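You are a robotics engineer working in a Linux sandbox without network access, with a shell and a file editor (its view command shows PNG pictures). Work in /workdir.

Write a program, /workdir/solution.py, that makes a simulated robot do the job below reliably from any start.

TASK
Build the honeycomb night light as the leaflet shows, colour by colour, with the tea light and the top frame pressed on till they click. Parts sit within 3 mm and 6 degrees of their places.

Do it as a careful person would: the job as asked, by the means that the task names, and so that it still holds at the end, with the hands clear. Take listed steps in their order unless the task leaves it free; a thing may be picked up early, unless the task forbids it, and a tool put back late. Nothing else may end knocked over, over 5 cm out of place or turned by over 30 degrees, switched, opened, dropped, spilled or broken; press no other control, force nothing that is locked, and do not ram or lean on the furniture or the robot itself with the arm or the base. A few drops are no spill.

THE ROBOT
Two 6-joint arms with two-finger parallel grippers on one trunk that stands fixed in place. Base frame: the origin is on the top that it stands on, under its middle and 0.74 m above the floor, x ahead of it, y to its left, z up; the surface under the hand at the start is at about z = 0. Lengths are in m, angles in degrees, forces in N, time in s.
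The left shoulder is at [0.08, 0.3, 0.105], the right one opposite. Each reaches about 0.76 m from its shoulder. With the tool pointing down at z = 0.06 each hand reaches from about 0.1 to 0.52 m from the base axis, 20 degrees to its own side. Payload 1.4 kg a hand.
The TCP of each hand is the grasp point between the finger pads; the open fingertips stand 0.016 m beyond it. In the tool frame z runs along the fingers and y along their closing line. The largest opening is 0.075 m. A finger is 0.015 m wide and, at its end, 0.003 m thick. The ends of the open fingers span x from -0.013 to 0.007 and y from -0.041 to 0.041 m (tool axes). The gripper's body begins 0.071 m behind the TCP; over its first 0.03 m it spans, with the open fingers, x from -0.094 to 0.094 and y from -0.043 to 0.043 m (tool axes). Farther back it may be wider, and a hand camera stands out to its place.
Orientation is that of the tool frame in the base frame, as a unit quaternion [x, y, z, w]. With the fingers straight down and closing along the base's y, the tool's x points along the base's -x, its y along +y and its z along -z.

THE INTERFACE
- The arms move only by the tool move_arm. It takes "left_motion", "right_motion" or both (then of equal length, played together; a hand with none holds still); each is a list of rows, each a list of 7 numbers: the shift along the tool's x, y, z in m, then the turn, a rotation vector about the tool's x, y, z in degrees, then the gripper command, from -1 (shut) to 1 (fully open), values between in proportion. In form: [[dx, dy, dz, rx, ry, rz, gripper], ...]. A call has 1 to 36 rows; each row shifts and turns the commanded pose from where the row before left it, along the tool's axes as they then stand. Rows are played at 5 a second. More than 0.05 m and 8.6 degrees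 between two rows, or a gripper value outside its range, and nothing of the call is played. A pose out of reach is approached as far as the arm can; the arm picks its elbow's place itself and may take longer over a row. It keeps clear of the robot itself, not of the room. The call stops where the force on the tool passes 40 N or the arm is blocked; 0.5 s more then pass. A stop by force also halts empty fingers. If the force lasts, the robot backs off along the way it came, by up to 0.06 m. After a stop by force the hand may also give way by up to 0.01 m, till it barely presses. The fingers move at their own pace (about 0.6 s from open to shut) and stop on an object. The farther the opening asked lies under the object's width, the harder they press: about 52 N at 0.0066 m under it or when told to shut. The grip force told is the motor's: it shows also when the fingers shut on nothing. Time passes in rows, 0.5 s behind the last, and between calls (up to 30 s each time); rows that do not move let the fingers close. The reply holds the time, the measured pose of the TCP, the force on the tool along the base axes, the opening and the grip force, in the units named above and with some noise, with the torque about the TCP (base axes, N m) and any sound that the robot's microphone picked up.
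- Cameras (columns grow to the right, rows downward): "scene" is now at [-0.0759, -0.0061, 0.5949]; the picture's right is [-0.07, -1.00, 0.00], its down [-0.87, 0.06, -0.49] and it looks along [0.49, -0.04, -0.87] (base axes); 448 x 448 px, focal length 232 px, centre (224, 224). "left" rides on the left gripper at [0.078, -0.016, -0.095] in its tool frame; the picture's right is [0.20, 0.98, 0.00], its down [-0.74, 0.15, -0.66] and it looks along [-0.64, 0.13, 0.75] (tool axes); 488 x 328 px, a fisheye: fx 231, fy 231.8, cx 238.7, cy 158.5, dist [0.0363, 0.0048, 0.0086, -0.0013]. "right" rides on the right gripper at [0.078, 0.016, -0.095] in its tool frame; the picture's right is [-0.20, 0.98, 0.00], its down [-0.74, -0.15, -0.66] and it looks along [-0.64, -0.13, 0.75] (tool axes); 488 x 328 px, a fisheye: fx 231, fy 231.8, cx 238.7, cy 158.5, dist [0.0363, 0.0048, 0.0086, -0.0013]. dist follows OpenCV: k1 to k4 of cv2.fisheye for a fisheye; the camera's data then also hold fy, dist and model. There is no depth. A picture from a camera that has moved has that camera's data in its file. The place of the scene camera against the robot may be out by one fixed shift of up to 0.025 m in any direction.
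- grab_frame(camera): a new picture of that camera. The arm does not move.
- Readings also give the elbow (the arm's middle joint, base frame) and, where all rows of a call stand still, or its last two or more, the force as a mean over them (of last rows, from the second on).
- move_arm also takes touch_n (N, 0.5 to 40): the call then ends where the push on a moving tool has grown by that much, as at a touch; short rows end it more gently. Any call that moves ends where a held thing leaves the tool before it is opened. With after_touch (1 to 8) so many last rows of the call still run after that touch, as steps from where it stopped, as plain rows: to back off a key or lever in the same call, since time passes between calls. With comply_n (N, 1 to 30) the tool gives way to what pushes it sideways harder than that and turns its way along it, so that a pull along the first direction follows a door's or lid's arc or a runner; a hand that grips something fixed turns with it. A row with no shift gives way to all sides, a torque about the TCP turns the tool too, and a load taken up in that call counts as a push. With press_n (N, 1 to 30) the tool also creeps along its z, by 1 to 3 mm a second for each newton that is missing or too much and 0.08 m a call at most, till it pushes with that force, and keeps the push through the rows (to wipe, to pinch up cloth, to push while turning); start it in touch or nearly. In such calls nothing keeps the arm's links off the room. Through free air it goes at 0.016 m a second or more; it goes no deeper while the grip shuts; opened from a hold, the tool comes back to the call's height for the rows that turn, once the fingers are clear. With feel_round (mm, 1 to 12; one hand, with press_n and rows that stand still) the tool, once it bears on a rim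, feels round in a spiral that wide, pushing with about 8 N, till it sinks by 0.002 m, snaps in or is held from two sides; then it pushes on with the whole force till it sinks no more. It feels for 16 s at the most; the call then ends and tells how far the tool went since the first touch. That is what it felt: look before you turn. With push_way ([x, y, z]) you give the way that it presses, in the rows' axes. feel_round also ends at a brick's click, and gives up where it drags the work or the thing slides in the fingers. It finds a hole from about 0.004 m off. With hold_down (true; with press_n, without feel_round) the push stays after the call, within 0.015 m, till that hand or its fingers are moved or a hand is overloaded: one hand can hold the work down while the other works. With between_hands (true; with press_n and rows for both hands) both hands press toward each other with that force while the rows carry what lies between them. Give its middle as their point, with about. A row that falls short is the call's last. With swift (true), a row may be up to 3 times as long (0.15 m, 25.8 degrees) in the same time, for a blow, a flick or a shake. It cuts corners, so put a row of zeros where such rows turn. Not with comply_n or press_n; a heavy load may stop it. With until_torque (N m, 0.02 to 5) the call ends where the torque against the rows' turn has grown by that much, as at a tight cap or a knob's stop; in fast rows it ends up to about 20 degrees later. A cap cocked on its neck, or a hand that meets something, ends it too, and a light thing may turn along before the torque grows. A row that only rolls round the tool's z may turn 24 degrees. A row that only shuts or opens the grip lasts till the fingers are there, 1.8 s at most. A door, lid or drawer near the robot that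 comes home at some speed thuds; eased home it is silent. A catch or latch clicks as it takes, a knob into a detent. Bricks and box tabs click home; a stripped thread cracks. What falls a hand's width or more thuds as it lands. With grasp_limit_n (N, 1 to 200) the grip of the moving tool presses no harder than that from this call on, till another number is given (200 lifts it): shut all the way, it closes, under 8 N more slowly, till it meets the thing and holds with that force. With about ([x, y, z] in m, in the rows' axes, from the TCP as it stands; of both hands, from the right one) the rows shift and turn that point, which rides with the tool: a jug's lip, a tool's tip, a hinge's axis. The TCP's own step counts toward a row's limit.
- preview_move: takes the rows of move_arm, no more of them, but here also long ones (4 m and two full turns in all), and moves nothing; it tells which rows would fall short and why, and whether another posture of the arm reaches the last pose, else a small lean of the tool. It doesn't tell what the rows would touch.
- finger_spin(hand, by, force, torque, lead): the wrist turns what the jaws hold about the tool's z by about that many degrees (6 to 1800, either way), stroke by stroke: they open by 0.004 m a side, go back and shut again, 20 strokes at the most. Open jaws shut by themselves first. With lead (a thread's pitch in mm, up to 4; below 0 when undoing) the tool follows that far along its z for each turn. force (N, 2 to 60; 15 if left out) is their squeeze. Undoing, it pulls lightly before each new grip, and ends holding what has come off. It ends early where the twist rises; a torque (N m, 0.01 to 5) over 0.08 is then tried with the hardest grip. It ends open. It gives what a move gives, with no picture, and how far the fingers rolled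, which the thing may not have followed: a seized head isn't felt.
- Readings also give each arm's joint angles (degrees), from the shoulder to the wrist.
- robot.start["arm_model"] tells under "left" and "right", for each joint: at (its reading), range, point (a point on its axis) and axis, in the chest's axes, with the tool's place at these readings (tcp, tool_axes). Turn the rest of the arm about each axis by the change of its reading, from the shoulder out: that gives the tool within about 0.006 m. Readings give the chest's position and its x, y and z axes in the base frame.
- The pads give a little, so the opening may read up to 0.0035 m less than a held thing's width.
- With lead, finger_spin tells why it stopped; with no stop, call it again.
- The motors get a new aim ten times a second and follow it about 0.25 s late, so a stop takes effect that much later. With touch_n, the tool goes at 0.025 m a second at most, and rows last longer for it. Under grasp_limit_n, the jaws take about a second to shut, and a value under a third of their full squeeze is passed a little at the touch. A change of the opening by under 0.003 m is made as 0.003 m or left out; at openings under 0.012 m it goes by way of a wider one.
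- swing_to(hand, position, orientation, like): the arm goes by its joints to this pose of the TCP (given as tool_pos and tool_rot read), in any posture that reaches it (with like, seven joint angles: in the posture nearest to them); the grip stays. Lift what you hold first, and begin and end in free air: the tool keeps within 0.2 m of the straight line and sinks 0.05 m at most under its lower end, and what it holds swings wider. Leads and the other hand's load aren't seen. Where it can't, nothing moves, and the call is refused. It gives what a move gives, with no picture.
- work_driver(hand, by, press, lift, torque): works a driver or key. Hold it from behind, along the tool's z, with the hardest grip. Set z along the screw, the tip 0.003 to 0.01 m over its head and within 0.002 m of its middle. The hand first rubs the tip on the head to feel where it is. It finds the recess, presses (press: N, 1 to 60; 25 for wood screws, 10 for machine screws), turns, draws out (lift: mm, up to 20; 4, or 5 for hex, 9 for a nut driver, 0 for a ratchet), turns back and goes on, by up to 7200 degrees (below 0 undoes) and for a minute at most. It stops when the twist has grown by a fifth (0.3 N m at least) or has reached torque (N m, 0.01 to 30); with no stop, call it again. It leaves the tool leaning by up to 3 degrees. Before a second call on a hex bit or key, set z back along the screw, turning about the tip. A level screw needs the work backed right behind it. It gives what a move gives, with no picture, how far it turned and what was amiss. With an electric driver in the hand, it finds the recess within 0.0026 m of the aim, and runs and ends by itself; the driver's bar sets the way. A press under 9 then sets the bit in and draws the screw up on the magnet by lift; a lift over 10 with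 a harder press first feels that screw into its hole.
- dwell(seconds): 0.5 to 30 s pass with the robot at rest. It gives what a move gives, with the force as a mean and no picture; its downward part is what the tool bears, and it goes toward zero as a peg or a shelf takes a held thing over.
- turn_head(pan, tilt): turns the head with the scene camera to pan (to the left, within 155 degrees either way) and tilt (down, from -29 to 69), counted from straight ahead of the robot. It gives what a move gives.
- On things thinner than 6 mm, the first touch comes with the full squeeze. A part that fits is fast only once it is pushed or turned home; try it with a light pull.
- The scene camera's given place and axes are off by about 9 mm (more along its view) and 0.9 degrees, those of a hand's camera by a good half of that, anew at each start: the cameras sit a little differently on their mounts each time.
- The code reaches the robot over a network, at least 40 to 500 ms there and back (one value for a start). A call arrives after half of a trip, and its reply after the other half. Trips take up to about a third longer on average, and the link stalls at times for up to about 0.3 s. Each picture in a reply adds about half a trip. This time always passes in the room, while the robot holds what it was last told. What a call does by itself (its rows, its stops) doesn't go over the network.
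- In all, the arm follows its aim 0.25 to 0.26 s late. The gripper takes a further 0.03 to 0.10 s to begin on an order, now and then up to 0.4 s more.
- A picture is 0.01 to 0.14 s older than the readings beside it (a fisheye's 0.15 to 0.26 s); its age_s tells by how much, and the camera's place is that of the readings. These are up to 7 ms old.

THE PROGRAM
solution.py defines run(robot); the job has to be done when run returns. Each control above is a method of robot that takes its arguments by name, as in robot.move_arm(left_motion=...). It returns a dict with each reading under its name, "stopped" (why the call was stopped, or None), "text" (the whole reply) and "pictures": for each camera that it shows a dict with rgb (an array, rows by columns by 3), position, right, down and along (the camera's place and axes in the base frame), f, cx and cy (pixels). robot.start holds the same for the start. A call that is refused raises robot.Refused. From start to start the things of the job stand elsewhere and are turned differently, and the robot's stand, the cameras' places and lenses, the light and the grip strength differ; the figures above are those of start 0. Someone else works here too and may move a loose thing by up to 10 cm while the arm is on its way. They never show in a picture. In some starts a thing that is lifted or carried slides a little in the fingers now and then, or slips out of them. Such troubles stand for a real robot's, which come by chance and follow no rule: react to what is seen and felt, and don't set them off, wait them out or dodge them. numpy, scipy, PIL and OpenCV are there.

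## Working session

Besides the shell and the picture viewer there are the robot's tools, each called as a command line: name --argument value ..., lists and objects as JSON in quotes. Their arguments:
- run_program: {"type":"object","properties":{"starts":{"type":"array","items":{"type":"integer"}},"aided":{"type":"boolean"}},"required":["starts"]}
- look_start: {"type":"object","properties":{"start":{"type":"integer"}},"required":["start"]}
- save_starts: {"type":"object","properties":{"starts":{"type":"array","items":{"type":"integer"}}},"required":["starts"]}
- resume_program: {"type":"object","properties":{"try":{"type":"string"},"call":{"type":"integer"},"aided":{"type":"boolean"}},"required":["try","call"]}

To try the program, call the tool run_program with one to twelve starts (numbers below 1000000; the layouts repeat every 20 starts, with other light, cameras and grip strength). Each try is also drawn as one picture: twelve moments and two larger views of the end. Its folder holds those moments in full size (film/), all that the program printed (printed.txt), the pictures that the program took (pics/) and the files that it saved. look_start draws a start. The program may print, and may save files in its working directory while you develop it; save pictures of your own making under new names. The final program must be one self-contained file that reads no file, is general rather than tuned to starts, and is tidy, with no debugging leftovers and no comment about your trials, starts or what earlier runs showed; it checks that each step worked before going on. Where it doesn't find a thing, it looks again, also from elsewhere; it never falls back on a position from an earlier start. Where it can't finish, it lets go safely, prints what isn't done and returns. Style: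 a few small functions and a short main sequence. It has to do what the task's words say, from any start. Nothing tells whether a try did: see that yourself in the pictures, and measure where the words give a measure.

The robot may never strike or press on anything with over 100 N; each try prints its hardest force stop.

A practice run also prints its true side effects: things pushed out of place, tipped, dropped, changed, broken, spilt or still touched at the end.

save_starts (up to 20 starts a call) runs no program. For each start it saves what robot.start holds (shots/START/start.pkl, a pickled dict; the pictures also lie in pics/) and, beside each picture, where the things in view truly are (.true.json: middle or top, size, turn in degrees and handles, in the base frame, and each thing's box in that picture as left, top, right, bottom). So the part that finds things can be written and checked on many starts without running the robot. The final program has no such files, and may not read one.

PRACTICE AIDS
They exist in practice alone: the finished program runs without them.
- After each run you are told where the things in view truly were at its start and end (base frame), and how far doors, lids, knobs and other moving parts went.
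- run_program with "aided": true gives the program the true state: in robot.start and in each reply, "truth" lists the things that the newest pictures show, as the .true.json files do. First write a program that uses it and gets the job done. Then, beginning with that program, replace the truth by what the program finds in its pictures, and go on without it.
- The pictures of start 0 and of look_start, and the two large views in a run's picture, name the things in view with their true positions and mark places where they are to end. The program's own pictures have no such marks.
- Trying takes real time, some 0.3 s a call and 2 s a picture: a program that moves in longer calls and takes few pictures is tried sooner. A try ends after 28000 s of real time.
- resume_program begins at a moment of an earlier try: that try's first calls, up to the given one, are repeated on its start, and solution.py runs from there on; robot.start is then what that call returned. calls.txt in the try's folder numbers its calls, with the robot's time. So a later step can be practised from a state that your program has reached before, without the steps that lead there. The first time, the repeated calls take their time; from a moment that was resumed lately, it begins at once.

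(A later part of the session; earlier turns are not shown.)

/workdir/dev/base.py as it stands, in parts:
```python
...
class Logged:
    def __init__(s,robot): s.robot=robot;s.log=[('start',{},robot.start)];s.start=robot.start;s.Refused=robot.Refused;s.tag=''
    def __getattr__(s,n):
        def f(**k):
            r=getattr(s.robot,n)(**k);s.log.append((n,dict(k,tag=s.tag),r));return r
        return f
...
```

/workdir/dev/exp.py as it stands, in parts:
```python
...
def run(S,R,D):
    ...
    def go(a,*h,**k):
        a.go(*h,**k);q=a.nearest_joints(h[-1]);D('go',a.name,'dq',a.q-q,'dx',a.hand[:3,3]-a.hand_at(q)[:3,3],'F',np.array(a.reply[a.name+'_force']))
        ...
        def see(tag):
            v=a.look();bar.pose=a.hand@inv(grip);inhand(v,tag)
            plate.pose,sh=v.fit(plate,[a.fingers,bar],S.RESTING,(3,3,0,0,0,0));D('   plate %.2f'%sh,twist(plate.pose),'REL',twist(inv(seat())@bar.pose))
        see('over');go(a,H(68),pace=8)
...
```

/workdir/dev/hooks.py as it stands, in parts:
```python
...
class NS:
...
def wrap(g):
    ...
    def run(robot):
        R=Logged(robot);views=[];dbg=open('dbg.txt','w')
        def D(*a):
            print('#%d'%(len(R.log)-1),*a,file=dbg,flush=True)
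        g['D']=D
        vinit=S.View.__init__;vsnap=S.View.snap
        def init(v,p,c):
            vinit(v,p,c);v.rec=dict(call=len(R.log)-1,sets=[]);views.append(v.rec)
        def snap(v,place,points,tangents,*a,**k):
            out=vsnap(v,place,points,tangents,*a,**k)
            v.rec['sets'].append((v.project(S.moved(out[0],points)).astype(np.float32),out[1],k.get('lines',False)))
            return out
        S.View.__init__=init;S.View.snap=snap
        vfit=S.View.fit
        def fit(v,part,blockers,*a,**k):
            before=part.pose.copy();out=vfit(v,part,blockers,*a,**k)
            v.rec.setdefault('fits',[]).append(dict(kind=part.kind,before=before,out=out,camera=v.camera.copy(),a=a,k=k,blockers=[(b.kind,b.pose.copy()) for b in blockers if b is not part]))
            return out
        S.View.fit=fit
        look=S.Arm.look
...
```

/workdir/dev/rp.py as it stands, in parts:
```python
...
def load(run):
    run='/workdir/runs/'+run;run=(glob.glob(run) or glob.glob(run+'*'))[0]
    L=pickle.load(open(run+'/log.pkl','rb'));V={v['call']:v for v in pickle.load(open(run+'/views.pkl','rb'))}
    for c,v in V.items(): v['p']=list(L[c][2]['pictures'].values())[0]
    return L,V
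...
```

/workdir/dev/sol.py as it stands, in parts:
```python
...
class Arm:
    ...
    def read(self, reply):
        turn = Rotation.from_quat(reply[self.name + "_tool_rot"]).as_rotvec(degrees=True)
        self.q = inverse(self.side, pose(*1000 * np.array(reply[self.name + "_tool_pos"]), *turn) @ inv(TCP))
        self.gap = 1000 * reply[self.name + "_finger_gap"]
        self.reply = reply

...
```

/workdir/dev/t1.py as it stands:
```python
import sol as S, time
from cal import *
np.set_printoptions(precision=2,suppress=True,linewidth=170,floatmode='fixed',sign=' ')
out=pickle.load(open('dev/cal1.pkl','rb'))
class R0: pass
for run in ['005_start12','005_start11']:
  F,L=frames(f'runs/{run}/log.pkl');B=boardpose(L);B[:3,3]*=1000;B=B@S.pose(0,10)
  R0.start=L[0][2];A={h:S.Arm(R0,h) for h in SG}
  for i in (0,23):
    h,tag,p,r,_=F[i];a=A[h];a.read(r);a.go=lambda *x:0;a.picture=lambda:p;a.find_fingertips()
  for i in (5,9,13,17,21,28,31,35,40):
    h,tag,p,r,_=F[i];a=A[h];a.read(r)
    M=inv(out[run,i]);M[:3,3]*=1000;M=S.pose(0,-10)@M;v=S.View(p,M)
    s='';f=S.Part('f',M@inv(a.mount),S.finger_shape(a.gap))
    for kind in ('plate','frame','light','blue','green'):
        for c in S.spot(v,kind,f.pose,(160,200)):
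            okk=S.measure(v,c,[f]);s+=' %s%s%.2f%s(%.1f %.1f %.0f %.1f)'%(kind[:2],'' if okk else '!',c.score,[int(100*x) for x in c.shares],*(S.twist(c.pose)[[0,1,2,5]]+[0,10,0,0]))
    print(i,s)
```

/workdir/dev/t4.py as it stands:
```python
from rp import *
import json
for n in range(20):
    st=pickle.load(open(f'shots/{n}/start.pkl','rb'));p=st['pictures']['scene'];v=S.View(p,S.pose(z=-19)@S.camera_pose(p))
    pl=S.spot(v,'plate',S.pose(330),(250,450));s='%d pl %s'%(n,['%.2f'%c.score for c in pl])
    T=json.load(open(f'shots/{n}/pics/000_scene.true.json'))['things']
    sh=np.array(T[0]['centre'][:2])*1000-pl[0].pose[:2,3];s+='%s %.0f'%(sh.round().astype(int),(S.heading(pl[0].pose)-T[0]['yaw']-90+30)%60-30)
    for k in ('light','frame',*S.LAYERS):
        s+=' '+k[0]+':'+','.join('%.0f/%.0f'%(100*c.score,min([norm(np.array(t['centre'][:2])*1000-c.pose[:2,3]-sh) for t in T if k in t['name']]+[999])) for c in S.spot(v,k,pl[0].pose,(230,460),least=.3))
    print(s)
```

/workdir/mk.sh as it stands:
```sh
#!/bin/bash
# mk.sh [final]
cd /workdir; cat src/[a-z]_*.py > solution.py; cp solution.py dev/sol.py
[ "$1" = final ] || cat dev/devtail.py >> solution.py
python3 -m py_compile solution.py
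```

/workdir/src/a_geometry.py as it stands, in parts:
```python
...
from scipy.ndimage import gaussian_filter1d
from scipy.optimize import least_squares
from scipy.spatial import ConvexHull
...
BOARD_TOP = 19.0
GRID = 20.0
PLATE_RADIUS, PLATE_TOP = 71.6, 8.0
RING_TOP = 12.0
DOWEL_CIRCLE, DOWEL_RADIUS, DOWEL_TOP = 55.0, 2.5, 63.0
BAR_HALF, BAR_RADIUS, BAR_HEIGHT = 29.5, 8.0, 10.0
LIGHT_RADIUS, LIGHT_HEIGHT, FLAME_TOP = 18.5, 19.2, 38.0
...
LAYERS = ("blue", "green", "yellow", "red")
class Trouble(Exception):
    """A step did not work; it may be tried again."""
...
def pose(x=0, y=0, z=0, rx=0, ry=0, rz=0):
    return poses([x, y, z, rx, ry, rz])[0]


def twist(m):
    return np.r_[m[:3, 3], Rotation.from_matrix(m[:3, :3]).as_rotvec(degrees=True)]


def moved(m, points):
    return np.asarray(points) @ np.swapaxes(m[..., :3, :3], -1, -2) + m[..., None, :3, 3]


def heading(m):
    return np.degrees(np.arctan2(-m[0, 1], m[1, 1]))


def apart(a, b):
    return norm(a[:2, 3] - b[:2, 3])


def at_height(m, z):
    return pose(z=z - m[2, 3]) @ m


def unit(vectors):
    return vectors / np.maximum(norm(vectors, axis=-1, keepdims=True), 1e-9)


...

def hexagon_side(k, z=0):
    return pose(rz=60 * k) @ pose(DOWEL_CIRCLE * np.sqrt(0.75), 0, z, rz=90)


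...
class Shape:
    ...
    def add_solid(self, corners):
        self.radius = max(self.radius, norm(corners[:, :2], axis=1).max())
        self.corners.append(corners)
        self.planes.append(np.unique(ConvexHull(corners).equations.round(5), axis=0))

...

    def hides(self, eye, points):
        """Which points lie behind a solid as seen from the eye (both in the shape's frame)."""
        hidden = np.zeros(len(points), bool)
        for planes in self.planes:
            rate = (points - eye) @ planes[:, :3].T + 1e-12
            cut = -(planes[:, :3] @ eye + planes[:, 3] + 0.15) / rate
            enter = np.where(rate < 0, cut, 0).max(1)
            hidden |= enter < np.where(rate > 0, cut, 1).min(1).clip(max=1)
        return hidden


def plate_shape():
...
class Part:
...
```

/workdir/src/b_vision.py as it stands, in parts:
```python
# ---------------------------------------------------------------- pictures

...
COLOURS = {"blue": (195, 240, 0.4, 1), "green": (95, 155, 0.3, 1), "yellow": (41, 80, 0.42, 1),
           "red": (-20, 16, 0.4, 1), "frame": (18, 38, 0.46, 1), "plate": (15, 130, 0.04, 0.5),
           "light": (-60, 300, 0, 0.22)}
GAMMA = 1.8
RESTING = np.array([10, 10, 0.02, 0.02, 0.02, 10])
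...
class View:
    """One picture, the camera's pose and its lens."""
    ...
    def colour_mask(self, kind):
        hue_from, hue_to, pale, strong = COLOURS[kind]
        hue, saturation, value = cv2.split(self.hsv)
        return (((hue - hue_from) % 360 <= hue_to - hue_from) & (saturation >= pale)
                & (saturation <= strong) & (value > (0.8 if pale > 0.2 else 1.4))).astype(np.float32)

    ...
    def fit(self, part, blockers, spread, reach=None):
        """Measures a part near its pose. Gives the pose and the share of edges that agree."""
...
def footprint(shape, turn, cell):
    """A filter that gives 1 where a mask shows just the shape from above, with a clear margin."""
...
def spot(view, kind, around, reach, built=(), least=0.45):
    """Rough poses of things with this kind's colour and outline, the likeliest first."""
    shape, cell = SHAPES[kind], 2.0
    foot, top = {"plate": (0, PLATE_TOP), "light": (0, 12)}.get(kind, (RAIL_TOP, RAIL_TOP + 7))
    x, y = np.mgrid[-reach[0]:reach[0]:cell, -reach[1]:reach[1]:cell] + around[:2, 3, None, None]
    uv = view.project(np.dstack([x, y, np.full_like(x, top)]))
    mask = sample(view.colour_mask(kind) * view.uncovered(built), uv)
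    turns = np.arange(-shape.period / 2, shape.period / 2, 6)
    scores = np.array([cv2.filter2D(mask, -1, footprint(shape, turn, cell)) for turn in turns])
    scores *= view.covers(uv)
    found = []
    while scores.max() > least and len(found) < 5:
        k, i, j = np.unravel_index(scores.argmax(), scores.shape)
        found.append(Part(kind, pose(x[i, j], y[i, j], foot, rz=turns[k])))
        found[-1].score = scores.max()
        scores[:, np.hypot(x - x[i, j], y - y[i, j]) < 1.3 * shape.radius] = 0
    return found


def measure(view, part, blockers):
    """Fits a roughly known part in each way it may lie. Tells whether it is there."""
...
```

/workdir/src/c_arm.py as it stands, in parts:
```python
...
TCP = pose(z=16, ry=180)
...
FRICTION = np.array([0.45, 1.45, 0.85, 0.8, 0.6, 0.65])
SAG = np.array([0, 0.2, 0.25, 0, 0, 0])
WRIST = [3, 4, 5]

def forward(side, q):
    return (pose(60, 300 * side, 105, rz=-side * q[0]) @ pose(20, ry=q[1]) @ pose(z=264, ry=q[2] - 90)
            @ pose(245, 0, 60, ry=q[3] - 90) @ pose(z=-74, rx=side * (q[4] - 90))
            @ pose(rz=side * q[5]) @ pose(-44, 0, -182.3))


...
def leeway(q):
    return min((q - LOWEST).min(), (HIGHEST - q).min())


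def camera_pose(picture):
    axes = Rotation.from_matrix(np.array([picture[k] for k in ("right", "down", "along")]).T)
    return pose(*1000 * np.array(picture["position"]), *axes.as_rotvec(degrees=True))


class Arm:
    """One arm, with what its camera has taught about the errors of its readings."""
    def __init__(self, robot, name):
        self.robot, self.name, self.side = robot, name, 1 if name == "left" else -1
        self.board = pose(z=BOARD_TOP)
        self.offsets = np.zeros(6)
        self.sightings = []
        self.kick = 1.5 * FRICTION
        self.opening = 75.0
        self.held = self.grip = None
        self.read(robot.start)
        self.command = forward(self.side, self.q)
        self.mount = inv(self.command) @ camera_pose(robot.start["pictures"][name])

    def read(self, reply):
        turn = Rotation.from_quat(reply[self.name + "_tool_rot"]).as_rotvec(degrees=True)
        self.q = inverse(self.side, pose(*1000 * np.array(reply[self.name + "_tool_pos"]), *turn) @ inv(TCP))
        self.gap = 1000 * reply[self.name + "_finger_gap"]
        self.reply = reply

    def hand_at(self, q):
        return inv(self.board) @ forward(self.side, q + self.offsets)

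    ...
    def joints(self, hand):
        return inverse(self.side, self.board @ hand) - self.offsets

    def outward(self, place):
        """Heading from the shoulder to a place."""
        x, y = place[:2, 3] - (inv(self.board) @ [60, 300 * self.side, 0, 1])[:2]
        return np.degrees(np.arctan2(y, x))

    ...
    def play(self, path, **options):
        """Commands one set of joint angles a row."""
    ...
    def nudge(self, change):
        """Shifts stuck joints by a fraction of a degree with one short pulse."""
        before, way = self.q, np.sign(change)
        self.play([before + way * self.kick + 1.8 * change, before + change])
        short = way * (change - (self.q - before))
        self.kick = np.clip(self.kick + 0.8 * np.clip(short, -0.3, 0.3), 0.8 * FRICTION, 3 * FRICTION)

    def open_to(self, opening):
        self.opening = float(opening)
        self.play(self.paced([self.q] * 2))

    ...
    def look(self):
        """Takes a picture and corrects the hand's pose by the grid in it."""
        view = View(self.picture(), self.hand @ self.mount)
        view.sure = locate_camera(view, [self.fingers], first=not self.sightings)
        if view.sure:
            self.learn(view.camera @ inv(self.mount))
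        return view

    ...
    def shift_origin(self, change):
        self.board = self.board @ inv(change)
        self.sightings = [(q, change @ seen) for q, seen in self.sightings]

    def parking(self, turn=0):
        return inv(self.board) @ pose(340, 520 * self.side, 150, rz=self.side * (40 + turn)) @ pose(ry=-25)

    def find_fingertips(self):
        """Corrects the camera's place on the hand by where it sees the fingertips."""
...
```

View /workdir/v/a.png

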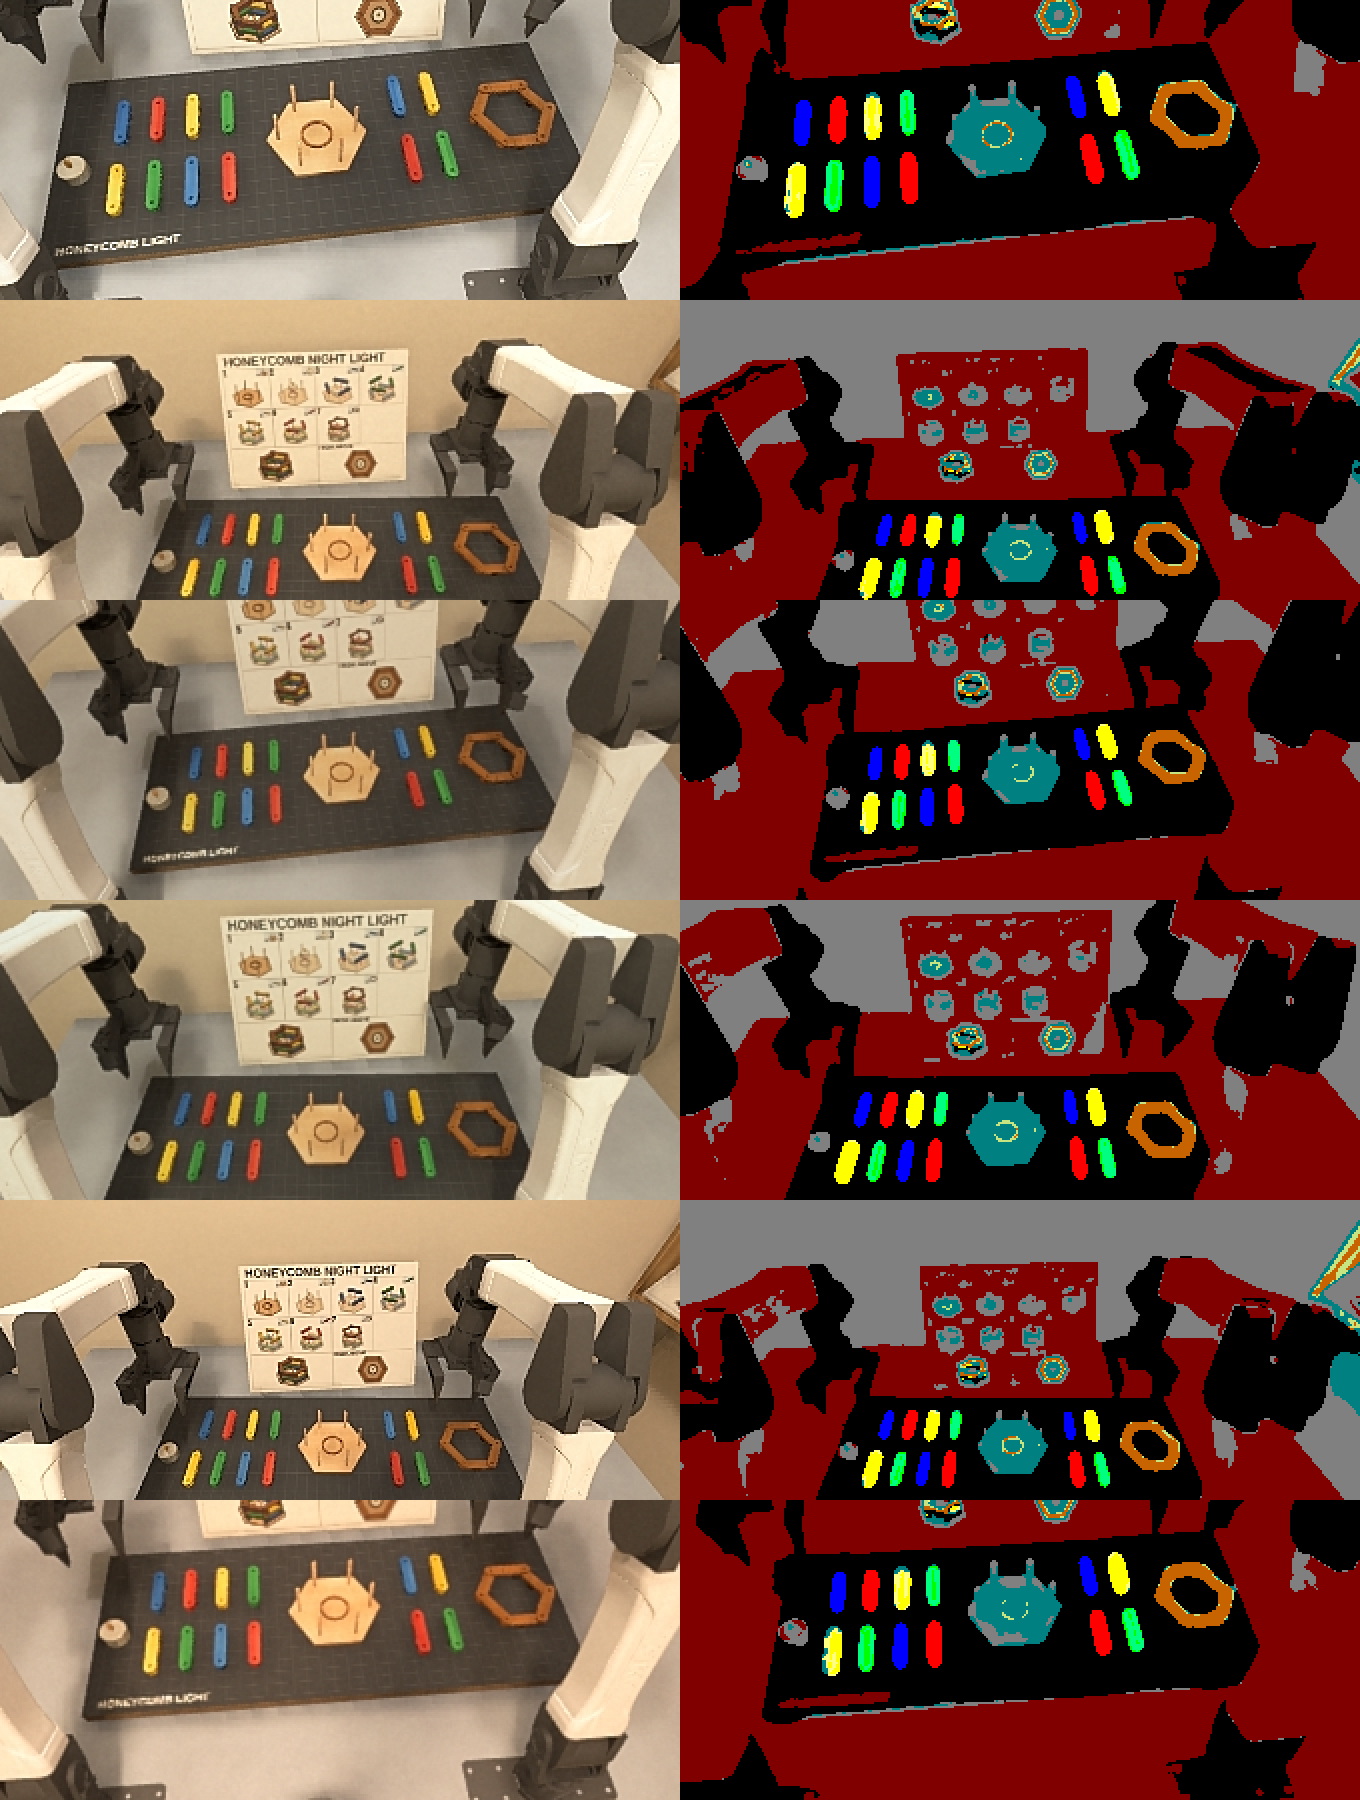

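```bash
cd /workdir && python3 - <<'E'
p='src/b_vision.py';s=open(p).read()
s=s.replace('''"plate": (15, 130, 0.04, 0.5),
           "light": (-60, 300, 0, 0.22)}''','''"plate": (0, 360, 0, 0.55),
           "light": (0, 360, 0, 0.45)}''')
s=s.replace('''        return (((hue - hue_from) % 360 <= hue_to - hue_from) & (saturation >= pale)
                & (saturation <= strong) & (value > (0.8 if pale > 0.2 else 1.4))).astype(np.float32)''',
'''        lit = value > np.maximum(0.65 * cv2.dilate(value, np.ones((5, 5))), 0.5 if pale else 1.4)
        return (((hue - hue_from) % 360 <= hue_to - hue_from) & (saturation >= pale)
                & (saturation <= strong) & lit).astype(np.float32)''')
s=s.replace("cv2.filter2D(mask, -1, footprint(shape, turn, cell)) for turn in turns])","cv2.filter2D(mask, -1, footprint(shape, turn, cell),\n                                    borderType=cv2.BORDER_REPLICATE) for turn in turns])")
open(p,'w').write(s)
E
./mk.sh; python3 dev/t4.py | cut -c1-150; python3 dev/t1.py | sed 's/\[[^]]*\]//g' | cut -c1-200
```

```text
0 pl ['0.88'][-32 -11] 3 l:78/17,41/173,32/610 f:83/12 b:94/8,94/8,94/15 g:96/8,95/11,95/9 y:96/8,91/13,91/11 r:98/6,96/14,95/6
1 pl ['0.88'][-19  13] 1 l:68/7,47/575,38/695,34/224,33/173 f:89/8 b:96/3,91/4,91/7 g:95/2,93/7,92/4 y:90/4,89/7,88/4 r:94/2,92/7,89/6
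2 pl ['0.91'][ 4  3] -1 l:84/7,43/427 f: b:94/8,93/7,93/3 g:95/4,95/4,84/8 y:92/6,91/7,90/6 r:94/4,92/1,91/8
3 pl ['0.85'][-10  -1] 1 l:74/12,36/497,34/762,34/695,31/144 f:91/10 b:97/6,96/5,95/10 g:98/9,97/7,97/4 y:96/6,96/9,94/6 r:98/7,97/9,96/3
4 pl ['0.87'][-32   4] -1 l:72/17,34/695 f:79/15 b:92/12,91/9,90/7 g:94/11,94/6,93/10 y:90/11,90/9,90/12 r:93/7,92/7,91/9
5 pl ['0.88'][ -9 -17] -2 l:74/14,36/523,30/518 f:86/8 b:93/6,93/7,92/16 g:96/9,93/8,93/7 y:95/7,94/12,89/8 r:94/6,93/5,92/14
6 pl ['0.90'][-15  16] -4 l:76/8,37/229,34/623,32/651,30/736 f:89/10 b:95/6,93/8,93/8 g:96/5,94/8,94/7 y:94/7,92/8,91/5 r:94/5,93/3,93/9
7 pl ['0.90'][-16  -1] -3 l:74/8,34/656,32/548 f:87/11 b:95/7,93/5,92/8 g:94/8,94/5,93/7 y:94/8,91/9,91/6 r:94/6,93/5,93/4
8 pl ['0.89'][-5 18] -2 l:81/4,41/228,36/671,34/521,32/246 f:91/7 b:95/5,92/2,92/2 g:94/2,93/5,92/1 y:93/4,92/5,85/6 r:96/4,94/2,94/1
9 pl ['0.89'][-11 -11] 3 l:83/5,49/472,37/650 f:87/4 b:91/5,91/5,90/1 g:97/2,91/2,90/6 y:92/3,91/3,91/4 r:92/2,91/5,89/4
10 pl ['0.95'][-12  -1] 1 l:93/12,39/501,33/231,33/577 f:88/8 b:92/10,91/8,90/4 g:96/4,96/6,91/7 y:94/7,94/8,90/6 r:94/4,94/8,92/4
11 pl ['0.86'][-12  -5] -3 l:73/14,49/621,39/224 f:87/14 b:95/9,94/14,93/9 g:96/12,95/8,95/10 y:95/13,93/10,93/8 r:96/6,95/12,94/6
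12 pl ['0.88'][-7 11] -2 l:61/7,41/193 f:90/10 b:97/7,97/7,94/6 g:97/6,96/3,96/6 y:97/8,94/7,94/5 r:97/4,96/4,95/5
13 pl ['0.91'][-38  -2] -3 l:77/17,33/653,33/230,31/523 f:86/14 b:92/10,91/7,89/15 g:94/12,91/10,90/7 y:93/14,90/9,86/10 r:91/14,90/6,89/7
14 pl ['0.84'][-6 11] -5 l:73/19,36/665,34/518 f:81/18 b:96/9,94/10,93/18 g:97/14,94/10,93/10 y:94/10,91/11,88/16 r:96/8,96/8,96/13
15 pl ['0.86'][ 4  1] 1 l:64/2,49/436,34/167,32/185,32/694 f:90/8 b:93/2,92/6,91/6 g:94/2,93/4,93/6 y:94/7,93/6,91/4 r:94/4,93/6,93/2
16 pl ['0.86'][-6  4] -1 l:75/7,45/498,33/651 f:92/6 b:96/9,96/4,95/4 g:98/3,98/6,98/4 y:97/3,96/3,87/4,43/198 r:98/3,97/6,96/2
17 pl ['0.86'][-16   6] -3 l:64/3,47/226,36/648,33/735,33/627 f:88/9 b:95/4,95/4,93/6 g:96/5,95/6,94/3 y:95/6,93/6,92/4 r:96/4,96/5,96/3
18 pl ['0.86'][ 3 -8] 1 l:77/18,48/516,35/646,31/188,31/676 f:90/7 b:95/12,95/4,94/8 g:97/10,97/6,96/5 y:96/11,93/4,85/4,45/206 r:96/3,96/11,95/5
19 pl ['0.91'][-14 -11] 0 l:76/7,42/502,34/646 f:89/6 b:94/3,94/6,93/8 g:96/5,96/4,95/5 y:95/7,93/4,93/5 r:94/3,93/7,92/4
5  fr0.86(-0.0 -288.0 8 -0.0) bl0.73(51.9 -124.9 7 -0.0) gr0.76(-58.1 -175.0 7 0.1)
9  fr0.67(-0.1 -288.1 8 -0.0) gr0.93(-57.9 -175.0 7 0.0)
13  pl0.82(-0.0 -0.1 -0 -0.0) bl0.82(51.9 -124.9 7 -0.1) gr0.79(52.0 124.6 7 -0.3)
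17  pl0.49(-0.1 0.2 -0 -0.1) bl0.77(52.0 -125.0 7 -0.0) gr0.64(-58.1 -175.0 7 -0.1)
21  bl0.84(52.1 -125.2 7 -0.2) gr0.56(-58.2 -174.8 7 -0.2)
28  li0.91(-19.9 335.0 -0 -4.4) bl0.68(-58.0 175.1 7 0.0) gr0.74(-58.0 225.0 7 -0.0)
31  li0.92(-20.1 335.0 -0 -8.9) bl0.91(51.9 274.9 7 -0.2) bl0.64(-58.0 174.9 7 -0.2) gr0.68(-57.8 225.1 7 -0.0)
35  pl0.66(-0.1 0.1 0 -0.2) li!0.48(5.2 -42.3 0 -0.5) gr0.90(52.0 125.1 7 -0.0)
40  pl0.51(-0.2 -0.1 -0 0.1) bl0.67(-58.0 174.8 7 -0.2) bl!0.53(72.2 -125.5 7 6.0) gr0.76(52.0 124.7 7 -0.2)
5  fr0.86(-0.0 -288.0 8 -0.1) bl0.76(52.0 -124.9 7 -0.0) gr0.79(-58.1 -174.9 7 -0.2)
9  fr0.70(-0.1 -288.1 8 -0.0) li!0.60(-87.8 -251.2 0 -0.5) bl0.64(51.8 -124.9 7 0.0) gr0.90(-58.0 -174.9 7 0.0)
13  pl0.84(-0.0 -0.2 0 -0.0) li!0.55(33.9 -29.5 0 -0.5) bl0.91(51.9 -124.9 7 -0.0) gr0.78(52.1 124.6 7 -0.0)
17  pl0.49(-0.1 0.2 -0 -0.1) li!0.49(35.6 -28.7 0 -0.5) bl0.75(51.7 -125.0 7 -0.0) gr0.77(51.8 125.1 7 -0.2) gr0.72(-58.1 -175.0 7 -0.0)
21  pl0.50(-0.6 -0.6 -0 -0.0) bl0.87(52.0 -125.3 7 -0.2) gr0.84(-58.1 -175.0 7 -0.1)
28  li0.91(-20.1 335.0 -0 -0.3) bl0.69(-58.0 175.1 7 0.1) gr0.85(-58.0 225.1 7 -0.1)
31  li0.91(-19.9 335.0 -0 -1.5) bl0.92(51.9 275.0 7 0.0) bl0.74(-58.1 175.0 7 -0.1) gr0.81(-57.9 225.1 7 -0.1)
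35  pl0.68(-0.3 0.3 0 -0.2) li!0.46(4.8 -42.7 0 -0.5) gr0.90(51.8 125.1 7 0.1)
40  bl0.76(-58.1 174.6 7 -0.0) gr0.72(52.0 124.7 7 -0.1)
```

```bash
cd /workdir && sed -i 's/0.65 \* cv2.dilate/0.55 * cv2.dilate/; s/(RAIL_TOP, RAIL_TOP + 7))/(RAIL_TOP, RAIL_TOP + 8))/' src/b_vision.py && python3 - <<'E'
p='src/c_arm.py';s=open(p).read()
a=s.index("        turn = Rotation.from_quat(reply");b=s.index("        self.gap = ")
s=s[:a]+'''        q = np.delete(reply[self.name + "_joint angles"], 2)
        tcp = 1000 * np.array(reply[self.name + "_tool_pos"])
        self.q = q + newton_step(lambda dq: np.r_[(forward(self.side, q + dq) @ TCP)[:3, 3] - tcp, 2 * dq], 6)
'''+s[b:]
s=s.replace('''    def open_to(self''','''    def dipped(self, q, height):
        """The joints after the shoulder alone has taken the hand to that height."""
        return q + SHOULDER * newton_step(lambda turn: self.hand_at(q + SHOULDER * turn)[2:3, 3] - height, 1)

    def miss(self, goal, q=None):
        """How far from the goal the hand would land if it dipped now."""
        landing = self.hand_at(self.dipped(self.q if q is None else q, (goal @ self.grip)[2, 3]))
        return twist(inv(goal) @ landing @ inv(self.grip))

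    def steer(self, goal, lever, tolerance):
        """Nudges the wrist till a dip would land the held part on the goal. Tells if it already would."""
        weights = np.array([1, 1, 0, 0.05, 0.05, np.radians(lever)])
        for count in range(10):
            x, y, _, _, _, turn = self.miss(goal) * weights
            if np.hypot(x, abs(y) + abs(turn)) < (0.7 * tolerance if count else tolerance):
                break
            change = newton_step(lambda dq: self.miss(goal, self.q + np.r_[0, 0, 0, dq]) * weights, 3)
            effect = abs(change) * [4.5, 3.2, 1.3]
            self.nudge(np.r_[0, 0, 0, change * (effect >= min(effect.max(), 0.4 * tolerance))])
        return count == 0

    def dip(self, height):
        """Lowers the hand by the shoulder alone; the other joints stay stuck where they are."""
        start = self.q
        turn = (self.dipped(start, height) - start)[1]
        leads = np.arange(0.8 * FRICTION[1], FRICTION[1] + turn + 0.3, 0.25)
        self.play([start + SHOULDER * lead for lead in (*leads, leads[-1], turn)])

    def open_to(self''')
s=s.replace("WRIST = [3, 4, 5]","SHOULDER = np.eye(6)[1]")
s=s.replace("self.kick = 1.5 * FRICTION","self.kick = 1.6 * FRICTION")
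open(p,'w').write(s)
p='src/a_geometry.py';s=open(p).read()
s=s.replace('''def hexagon_side(k''','''def newton_step(errors, count):
    """The small change of count unknowns that brings the errors nearest to zero."""
    now = errors(np.zeros(count))
    slopes = np.array([errors(probe) - now for probe in 0.01 * np.eye(count)]).T / 0.01
    return np.linalg.lstsq(slopes, -now, rcond=None)[0]


def hexagon_side(k''')
s=s.replace('''    def hides(self''','''    def add_shape(self, other, place):
        for corners in other.corners:
            self.add_solid(moved(place, corners))
        points, tangents, extra = np.split(other.edges, [3, 6], axis=1)
        self.edges = np.vstack([self.edges, np.c_[moved(place, points), tangents @ place[:3, :3].T, extra]])

    def hides(self''')
open(p,'w').write(s)
E
cat > src/d_job.py <<'E'
# ---------------------------------------------------------------- finding things

def scene_view(robot):
    picture = robot.grab_frame(camera="scene")["pictures"]["scene"]
    return View(picture, pose(z=-BOARD_TOP) @ camera_pose(picture))


def find(arm, kind, near, built=()):
    """Looks with the hand camera and gives the measured part of this kind that is nearest."""
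    view = arm.look()
    rough = spot(view, kind, near, (170, 170), built, least=0.35) if view.sure else []
    for part in sorted(rough, key=lambda part: apart(part.pose, near)):
        if measure(view, part, [arm.fingers, *built]):
            D("find", kind, twist(part.pose), part.score, part.shares)
            return part
    raise Trouble(f"the {arm.name} camera does not show the {kind} part")


def survey(robot, arms):
    """Finds the plate with both hands and gives it, with the scene camera's correction."""
    for arm in arms:
        arm.find_fingertips()
    rough = spot(scene_view(robot), "plate", pose(330), (250, 450))[0].pose
    plate = None
    for arm in arms:
        arm.shift_origin(inv(rough))
        facing = pose(rz=arm.outward(pose()))
        for back, aside in ((50, 35), (100, 0), (50, -35)):
            arm.go(facing @ pose(-back, aside * arm.side, 105, ry=-20))
            seen = find(arm, "plate", pose())
        plate = plate or Part("plate", seen.pose, plate_shape())
        arm.shift_origin(pose(*GRID * np.round((plate.pose - seen.pose)[:2, 3] / GRID)))
        D(arm.name, "offsets", arm.offsets, "board", twist(arm.board))
        arm.go(arm.parking())
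    return plate, pose(*plate.pose[:2, 3], rz=-heading(arms[0].board)) @ pose(*-rough[:2, 3])


# ---------------------------------------------------------------- choosing a grip

def grips(part):
    """Upright poses of the hand on a part, in the part's frame."""
    if part.kind == "light":
        return [pose(z=7, rz=turn) for turn in range(0, 360, 30)]
    middles = [hexagon_side(k) for k in (0, 2, 4)] if part.kind == "frame" else [pose(z=-1.5)]
    return [middle @ pose(rz=turn) for middle in middles for turn in (0, 180)]


def plans(arm, part, seat, plate):
    """Ways for this arm to take the part and set it on the seat: cost, grip, turned seat."""
    period = 30 if part.kind == "light" else part.shape.period
    for upright, turn in itertools.product(grips(part), range(0, 360, period)):
        turned = seat @ pose(rz=turn)
        if part.kind == "light" and round(heading(turned @ upright)) % 60:
            continue
        for lean in sorted(range(-12, 38, 3), key=lambda lean: abs(lean - 7)):
            lift = max(0, 1.5 + abs(lean) / 8 - (part.pose @ upright)[2, 3])
            grip = upright @ pose(z=lift, ry=-lean)
            goal = plate.pose @ turned
            stops = (pose(z=15) @ part.pose, goal, at_height(goal, entry_height(part.kind) + 8))
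            room = min(leeway(arm.joints(stop @ grip)) for stop in stops)
            if room > 0:
                yield abs(lean - 7) + max(0, 3 - room), grip, turned
                break


def entry_height(kind):
    return RING_TOP if kind == "light" else DOWEL_TOP


def choose(arms, parts, seats, plate):
    """Shares the parts out among the seats so that no hand leans much, and gives the first move."""
    best = {}
    for (i, part), (j, seat) in itertools.product(enumerate(parts), enumerate(seats)):
        ways = [(cost, arm) for arm in arms for cost, _, _ in plans(arm, part, seat, plate)]
        best[i, j] = min(ways, key=lambda way: way[0], default=(99, None))
    costs = [[best[i, j][0] ** 2 for j in range(len(seats))] for i in range(len(parts))]
    i, j = min(zip(*linear_sum_assignment(costs)), key=lambda pair: best[pair][0])
    D("costs", np.sqrt(costs).tolist(), i, j)
    return best[i, j][1], i, j


# ---------------------------------------------------------------- handling

def pick(arm, hint, seat, plate):
    width = 2 * (LIGHT_RADIUS if hint.kind == "light" else BAR_RADIUS)
    arm.opening = width + 20
    _, grip, _ = min(plans(arm, hint, seat, plate), key=lambda way: way[0])
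    arm.go(at_height(hint.pose @ grip, 90), at_height(hint.pose @ grip, 65))
    part = find(arm, hint.kind, hint.pose, [plate])
    _, arm.grip, turned = min(plans(arm, part, seat, plate), key=lambda way: way[0])
    D("plan", arm.name, twist(arm.grip), twist(turned))
    for height in (20, 0):
        arm.go(pose(z=height) @ part.pose @ arm.grip, pace=12)
        part.pose, share = arm.look().fit(part, [arm.fingers, plate], RESTING, (3, 3, 0, 0, 0, 0))
        D("  at", height, "%.2f" % share, twist(part.pose), "rel", twist(inv(part.pose) @ arm.hand @ inv(arm.grip)))
        if share < 0.5:
            raise Trouble("the part is not where it was")
    arm.steer(part.pose, 20, 1.2)
    arm.open_to(0)
    D("  gap", arm.gap)
    if abs(arm.gap - width + 1) > 3:
        raise Trouble("the grip missed")
    view = arm.look()
    part.pose, share = view.fit(part, [arm.fingers, plate], [5, 5, 0.1, 1, 0.1, 5], (3, 3, 0, 0, 0, 2))
    arm.held, arm.grip = part, inv(part.pose) @ arm.hand
    D("  closed %.2f" % share, twist(part.pose), "grip", twist(arm.grip))
    return turned


def watch(arm, plate, seat, tag=""):
    """Measures the held part and the plate anew."""
    view, part = arm.look(), arm.held
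    part.pose = arm.hand @ inv(arm.grip)
    seen, share = view.fit(part, [arm.fingers, plate], [5, 1, 5, 0.5, 5, 1] if part.kind in LAYERS else [3] * 6)
    slide = twist(inv(part.pose) @ seen)
    if share > 0.6 and norm(slide) > 1.2:
        part.pose, arm.grip = seen, inv(seen) @ arm.hand
    plate.pose, agree = view.fit(plate, [arm.fingers, part], RESTING, (3, 3, 0, 0, 0, 2))
    D("  ", tag, "held %.2f" % share, slide, "plate %.2f" % agree, twist(plate.pose)[[0, 1, 5]], "REL", twist(inv(plate.pose @ seat) @ part.pose))
    if share < 0.4 or agree < 0.4:
        raise Trouble("lost sight")


def thread(arm, plate, seat):
    part, entry = arm.held, entry_height(arm.held.kind)
    lever = {"light": 1, "frame": DOWEL_CIRCLE}.get(part.kind, DOWEL_CIRCLE / 2)
    for _ in range(4):
        goal = at_height(plate.pose @ seat, entry) @ arm.grip
        arm.go(arm.hand_at(arm.dipped(arm.joints(pose(z=-3) @ goal), goal[2, 3] + 5)), pace=10)
        for _ in range(5):
            watch(arm, plate, seat, "hover")
            if arm.steer(at_height(plate.pose @ seat, entry), lever, 0.6):
                break
        D("   miss", arm.miss(at_height(plate.pose @ seat, entry)))
        arm.dip(goal[2, 3] - 6)
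        D("   F", arm.reply[arm.name + "_force"])
        watch(arm, plate, seat, "dipped")
        if part.pose[2, 3] < entry - (1 if part.kind == "light" else 3):
            return
        arm.go(pose(z=10) @ arm.hand)
    raise Trouble("the part does not go on")


def press(arm, force):
    down = (arm.hand @ TCP)[:3, :3].T @ [0, 0, -1]
    row = [0.0] * 6 + [arm.opening / 37.5 - 1]
    arm.read(arm.robot.move_arm(**{arm.name + "_motion": [row] * 15}, press_n=force, push_way=down.tolist()))
    D("   press", arm.reply[arm.name + "_force"])


def put(arm, plate, seat):
    part = arm.held
    over = at_height(plate.pose @ seat, DOWEL_TOP + 17) @ arm.grip
    way = (arm.hand - plate.pose)[:2, 3]
    edge = pose(*-unit(way) * max(0, norm(way) - 100 - part.shape.radius)) @ at_height(arm.hand, over[2, 3])
    arm.go(pose(z=30) @ arm.hand, edge, over)
    watch(arm, plate, seat, "over")
    thread(arm, plate, seat)
    if part.kind in LAYERS:
        arm.go(pose(z=2) @ plate.pose @ seat @ arm.grip, pace=5)
    else:
        press(arm, 28)
        watch(arm, plate, seat, "pressed")
    arm.open_to(arm.gap + 10)
    arm.held = None
    arm.go(at_height(arm.hand, 90), pace=12)
    view = arm.look()
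    plate.pose, agree = view.fit(plate, [arm.fingers], RESTING, (3, 3, 0, 0, 0, 2))
    part.pose = plate.pose @ seat
    seen, share = view.fit(part, [arm.fingers, plate], [0.1, 0.1, 3, 0.3, 0.3, 0.3], (0, 0, 6, 0, 0, 0))
    D("  seated %.2f" % share, twist(inv(part.pose) @ seen), "plate %.2f" % agree, twist(plate.pose)[[0, 1, 5]])
    plate.shape.add_shape(part.shape, seat)


def steps():
    yield "light", [pose(z=PLATE_TOP)]
    for layer, colour in enumerate(LAYERS):
        yield colour, [hexagon_side(k, PLATE_TOP + layer * BAR_HEIGHT) for k in range(layer % 2, 6, 2)]
    yield "frame", [pose(z=PLATE_TOP + len(LAYERS) * BAR_HEIGHT)]


def run(robot):
    arms = [Arm(robot, "left"), Arm(robot, "right")]
    plate, correction = survey(robot, arms)
    for kind, seats in steps():
        view = scene_view(robot)
        view.camera = correction @ view.camera
        hints = spot(view, kind, plate.pose, (250, 480), [plate], 0.55)[:len(seats)]
        last = None
        while seats:
            arm, i, j = choose(arms, hints, seats, plate)
            if last and last is not arm:
                last.go(last.parking(), pace=38)
            last = arm
            put(arm, plate, pick(arm, hints.pop(i), seats.pop(j), plate))
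        last.go(last.parking(), pace=38)
E
sed -i 's/from scipy.optimize import least_squares/from scipy.optimize import least_squares, linear_sum_assignment/' src/a_geometry.py
mv dev/exp.py dev/exp1.py
python3 - <<'E'
p='/workdir/dev/base.py';s=open(p).read()
s=s.replace("r=getattr(s.robot,n)(**k);s.log.append((n,dict(k,tag=s.tag),r));return r","t=time.time();r=getattr(s.robot,n)(**k);s.log.append((n,dict(k,tag=s.tag,real=time.time()-t),r));s.after(r);return r")
s=s.replace("s.tag=''","s.tag='';s.after=lambda r:0")
open(p,'w').write(s)
p='/workdir/dev/hooks.py';s=open(p).read()
s=s.replace("        g['D']=D\n","""        g['D']=D
        def after(r):
            if 'clock' not in r: return
            x=[l for l in r['text'].split('\\n') if not l.startswith(('left_','right_','clock','chest','head pan','left joints allow','right joints allow'))]
            if x or r['stopped']: D('TEXT',r['clock'],x,r['stopped'],[k for k in r if not k.startswith(('left_','right_','clock','chest','head','text','stopped','pictures'))])
        R.after=after
""")
open(p,'w').write(s)
E
./mk.sh; python3 - <<'E'
import json
for n in range(20):
    T=json.load(open(f'/workdir/shots/{n}/pics/000_scene.true.json'))['things']
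    l=[t for t in T if 'leaflet' in t['name']]
    print(n,T[0]['centre'][:2],l and (l[0]['centre'],l[0]['size']),end=' | ')
E
```

```text
0 [0.304, -0.029] [] | 1 [0.343, 0.005] [] | 2 [0.296, -0.177] [] | 3 [0.368, -0.013] [] | 4 [0.344, -0.074] [] | 5 [0.359, -0.033] [] | 6 [0.341, -0.04] [] | 7 [0.348, -0.029] [] | 8 [0.355, -0.044] [] | 9 [0.339, -0.025] [] | 10 [0.306, -0.065] [] | 11 [0.3, -0.025] [] | 12 [0.301, 0.019] [] | 13 [0.356, -0.042] [] | 14 [0.36, -0.049] [] | 15 [0.34, 0.007] [] | 16 [0.346, -0.046] [] | 17 [0.344, -0.038] [] | 18 [0.339, -0.01] [] | 19 [0.362, -0.051] [] | 
```

run_program --starts '[0,11]' --aided true

```text
start 0: the program ran to its end; ended at 94 s after 49 calls; force stops 1, the hardest at 53 N; side effects: honeycomb board is still touched; picture: runs/010_start0/film.png
truly, at the start (base frame, m): dowelled hexagon plate middle [0.304, -0.029, 0.051], turned -87.0 degrees; blue drilled bar middle [0.238, 0.143, 0.031], turned 3.0 degrees; blue drilled bar middle [0.362, -0.152, 0.031], turned 3.0 degrees; blue drilled bar middle [0.343, 0.248, 0.031], turned 3.0 degrees; green drilled bar middle [0.35, 0.098, 0.031], turned 3.0 degrees; green drilled bar middle [0.236, 0.193, 0.031], turned 3.0 degrees; green drilled bar middle [0.254, -0.207, 0.031], turned 3.0 degrees; yellow drilled bar middle [0.234, 0.243, 0.031], turned 3.0 degrees; yellow drilled bar middle [0.364, -0.202, 0.031], turned 3.0 degrees; yellow drilled bar middle [0.348, 0.148, 0.031], turned 3.0 degrees; red drilled bar middle [0.252, -0.157, 0.031], turned 3.0 degrees; red drilled bar middle [0.346, 0.198, 0.031], turned 3.0 degrees; red drilled bar middle [0.24, 0.093, 0.031], turned 3.0 degrees; battery tea light middle [0.269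, 0.304, 0.038], turned -87.0 degrees; hexagon top frame middle [0.317, -0.317, 0.032], turned -87.0 degrees; black craft board middle [0.304, -0.029, 0.014], turned -87.0 degrees
truly, at the end (base frame, m): dowelled hexagon plate middle [0.334, 0.023, 0.051], turned -69.0 degrees; blue drilled bar middle [0.238, 0.143, 0.031], turned 3.0 degrees; blue drilled bar middle [0.362, -0.152, 0.031], turned 3.0 degrees; blue drilled bar middle [0.346, 0.265, 0.027], turned -3.0 degrees; green drilled bar middle [0.352, 0.1, 0.031], turned -5.0 degrees; green drilled bar middle [0.236, 0.193, 0.031], turned 3.0 degrees; green drilled bar middle [0.254, -0.207, 0.031], turned 3.0 degrees; yellow drilled bar middle [0.232, 0.232, 0.029], turned -24.0 degrees; yellow drilled bar middle [0.364, -0.202, 0.031], turned 3.0 degrees; yellow drilled bar middle [0.345, 0.19, 0.031], turned -4.0 degrees; red drilled bar middle [0.252, -0.157, 0.031], turned 3.0 degrees; red drilled bar middle [0.24, 0.093, 0.031], turned 3.0 degrees; battery tea light middle [0.336, 0.07, 0.04], turned 112.0 degrees; hexagon top frame middle [0.317, -0.317, 0.032], turned -87.0 degrees; black craft board middle [0.304, -0.029, 0.014], turned -87.0 degrees; honeycomb night light leaflet middle [0.595, -0.045, 0.133], turned -89.0 degrees
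Traceback (most recent call last):
  File "/workdir/dev/hooks.py", line 44, in run
    else: inner(R)
          ~~~~~^^^
  File "solution.py", line 883, in run
    put(arm, plate, pick(arm, hints.pop(i), seats.pop(j), plate))
                    ~~~~^^^^^^^^^^^^^^^^^^^^^^^^^^^^^^^^^^^^^^^^
  File "solution.py", line 781, in pick
    arm.go(pose(z=height) @ part.pose @ arm.grip, pace=12)
    ~~~~~~^^^^^^^^^^^^^^^^^^^^^^^^^^^^^^^^^^^^^^^^^^^^^^^^
  File "solution.py", line 588, in go
    self.play(self.paced([(path[-2] + 2 * path[-1]) / 3 + lead if k == 0 else row
    ~~~~~~~~~^^^^^^^^^^^^^^^^^^^^^^^^^^^^^^^^^^^^^^^^^^^^^^^^^^^^^^^^^^^^^^^^^^^^
  File "solution.py", line 570, in play
    raise Trouble(f"the {self.name} arm was stopped: {self.reply['stopped']}")
<run_path>.Trouble: the left arm was stopped: stopped in row 2 (left hand): the force on the tool passed its limit at 53 N (the readings are from after the stop); the commanded pose is now the measured one

start 11: the program ran to its end; ended at 119 s after 61 calls; force stops 1, the hardest at 40 N; side effects: hc light is still touched; picture: runs/010_start11/film.png
truly, at the start (base frame, m): dowelled hexagon plate middle [0.3, -0.025, 0.051], turned -93.0 degrees; blue drilled bar middle [0.251, 0.153, 0.031], turned -3.0 degrees; blue drilled bar middle [0.346, -0.152, 0.031], turned -3.0 degrees; blue drilled bar middle [0.366, 0.247, 0.031], turned -3.0 degrees; green drilled bar middle [0.359, 0.097, 0.031], turned -3.0 degrees; green drilled bar middle [0.254, 0.203, 0.031], turned -3.0 degrees; green drilled bar middle [0.234, -0.197, 0.031], turned -3.0 degrees; yellow drilled bar middle [0.256, 0.253, 0.031], turned -3.0 degrees; yellow drilled bar middle [0.343, -0.202, 0.031],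 turned -3.0 degrees; yellow drilled bar middle [0.361, 0.147, 0.031], turned -3.0 degrees; red drilled bar middle [0.236, -0.147, 0.031], turned -3.0 degrees; red drilled bar middle [0.364, 0.197, 0.031], turned -3.0 degrees; red drilled bar middle [0.249, 0.103, 0.031], turned -3.0 degrees; battery tea light middle [0.297, 0.311, 0.038], turned -93.0 degrees; hexagon top frame middle [0.286, -0.313, 0.032], turned -93.0 degrees; black craft board middle [0.3, -0.025, 0.014], turned -93.0 degrees
truly, at the end (base frame, m): dowelled hexagon plate middle [0.299, -0.025, 0.051], turned -93.0 degrees; blue drilled bar middle [0.251, 0.153, 0.031], turned -3.0 degrees; blue drilled bar middle [0.346, -0.152, 0.031], turned -3.0 degrees; blue drilled bar middle [0.366, 0.244, 0.031], turned 2.0 degrees; green drilled bar middle [0.359, 0.097, 0.031], turned -3.0 degrees; green drilled bar middle [0.254, 0.203, 0.031], turned -3.0 degrees; green drilled bar middle [0.234, -0.197, 0.031], turned -3.0 degrees; yellow drilled bar middle [0.256, 0.253, 0.031], turned -3.0 degrees; yellow drilled bar middle [0.343, -0.202, 0.031], turned -3.0 degrees; yellow drilled bar middle [0.361, 0.147, 0.031], turned -3.0 degrees; red drilled bar middle [0.236, -0.147, 0.031], turned -3.0 degrees; red drilled bar middle [0.364, 0.197, 0.031], turned -3.0 degrees; red drilled bar middle [0.249, 0.103, 0.031], turned -3.0 degrees; battery tea light middle [0.299, -0.025, 0.046], turned -85.0 degrees; hexagon top frame middle [0.286, -0.313, 0.032], turned -93.0 degrees; black craft board middle [0.3, -0.025, 0.014], turned -93.0 degrees
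Traceback (most recent call last):
  File "/workdir/dev/hooks.py", line 44, in run
    else: inner(R)
          ~~~~~^^^
  File "solution.py", line 884, in run
    last.go(last.parking(), pace=38)
    ~~~~~~~^^^^^^^^^^^^^^^^^^^^^^^^^
  File "solution.py", line 588, in go
    self.play(self.paced([(path[-2] + 2 * path[-1]) / 3 + lead if k == 0 else row
    ~~~~~~~~~^^^^^^^^^^^^^^^^^^^^^^^^^^^^^^^^^^^^^^^^^^^^^^^^^^^^^^^^^^^^^^^^^^^^
  File "solution.py", line 570, in play
    raise Trouble(f"the {self.name} arm was stopped: {self.reply['stopped']}")
<run_path>.Trouble: the left arm was stopped: stopped in row 4 (left hand): the force on the tool passed its limit at 40 N (the readings are from after the stop); the commanded pose is now the measured one
```

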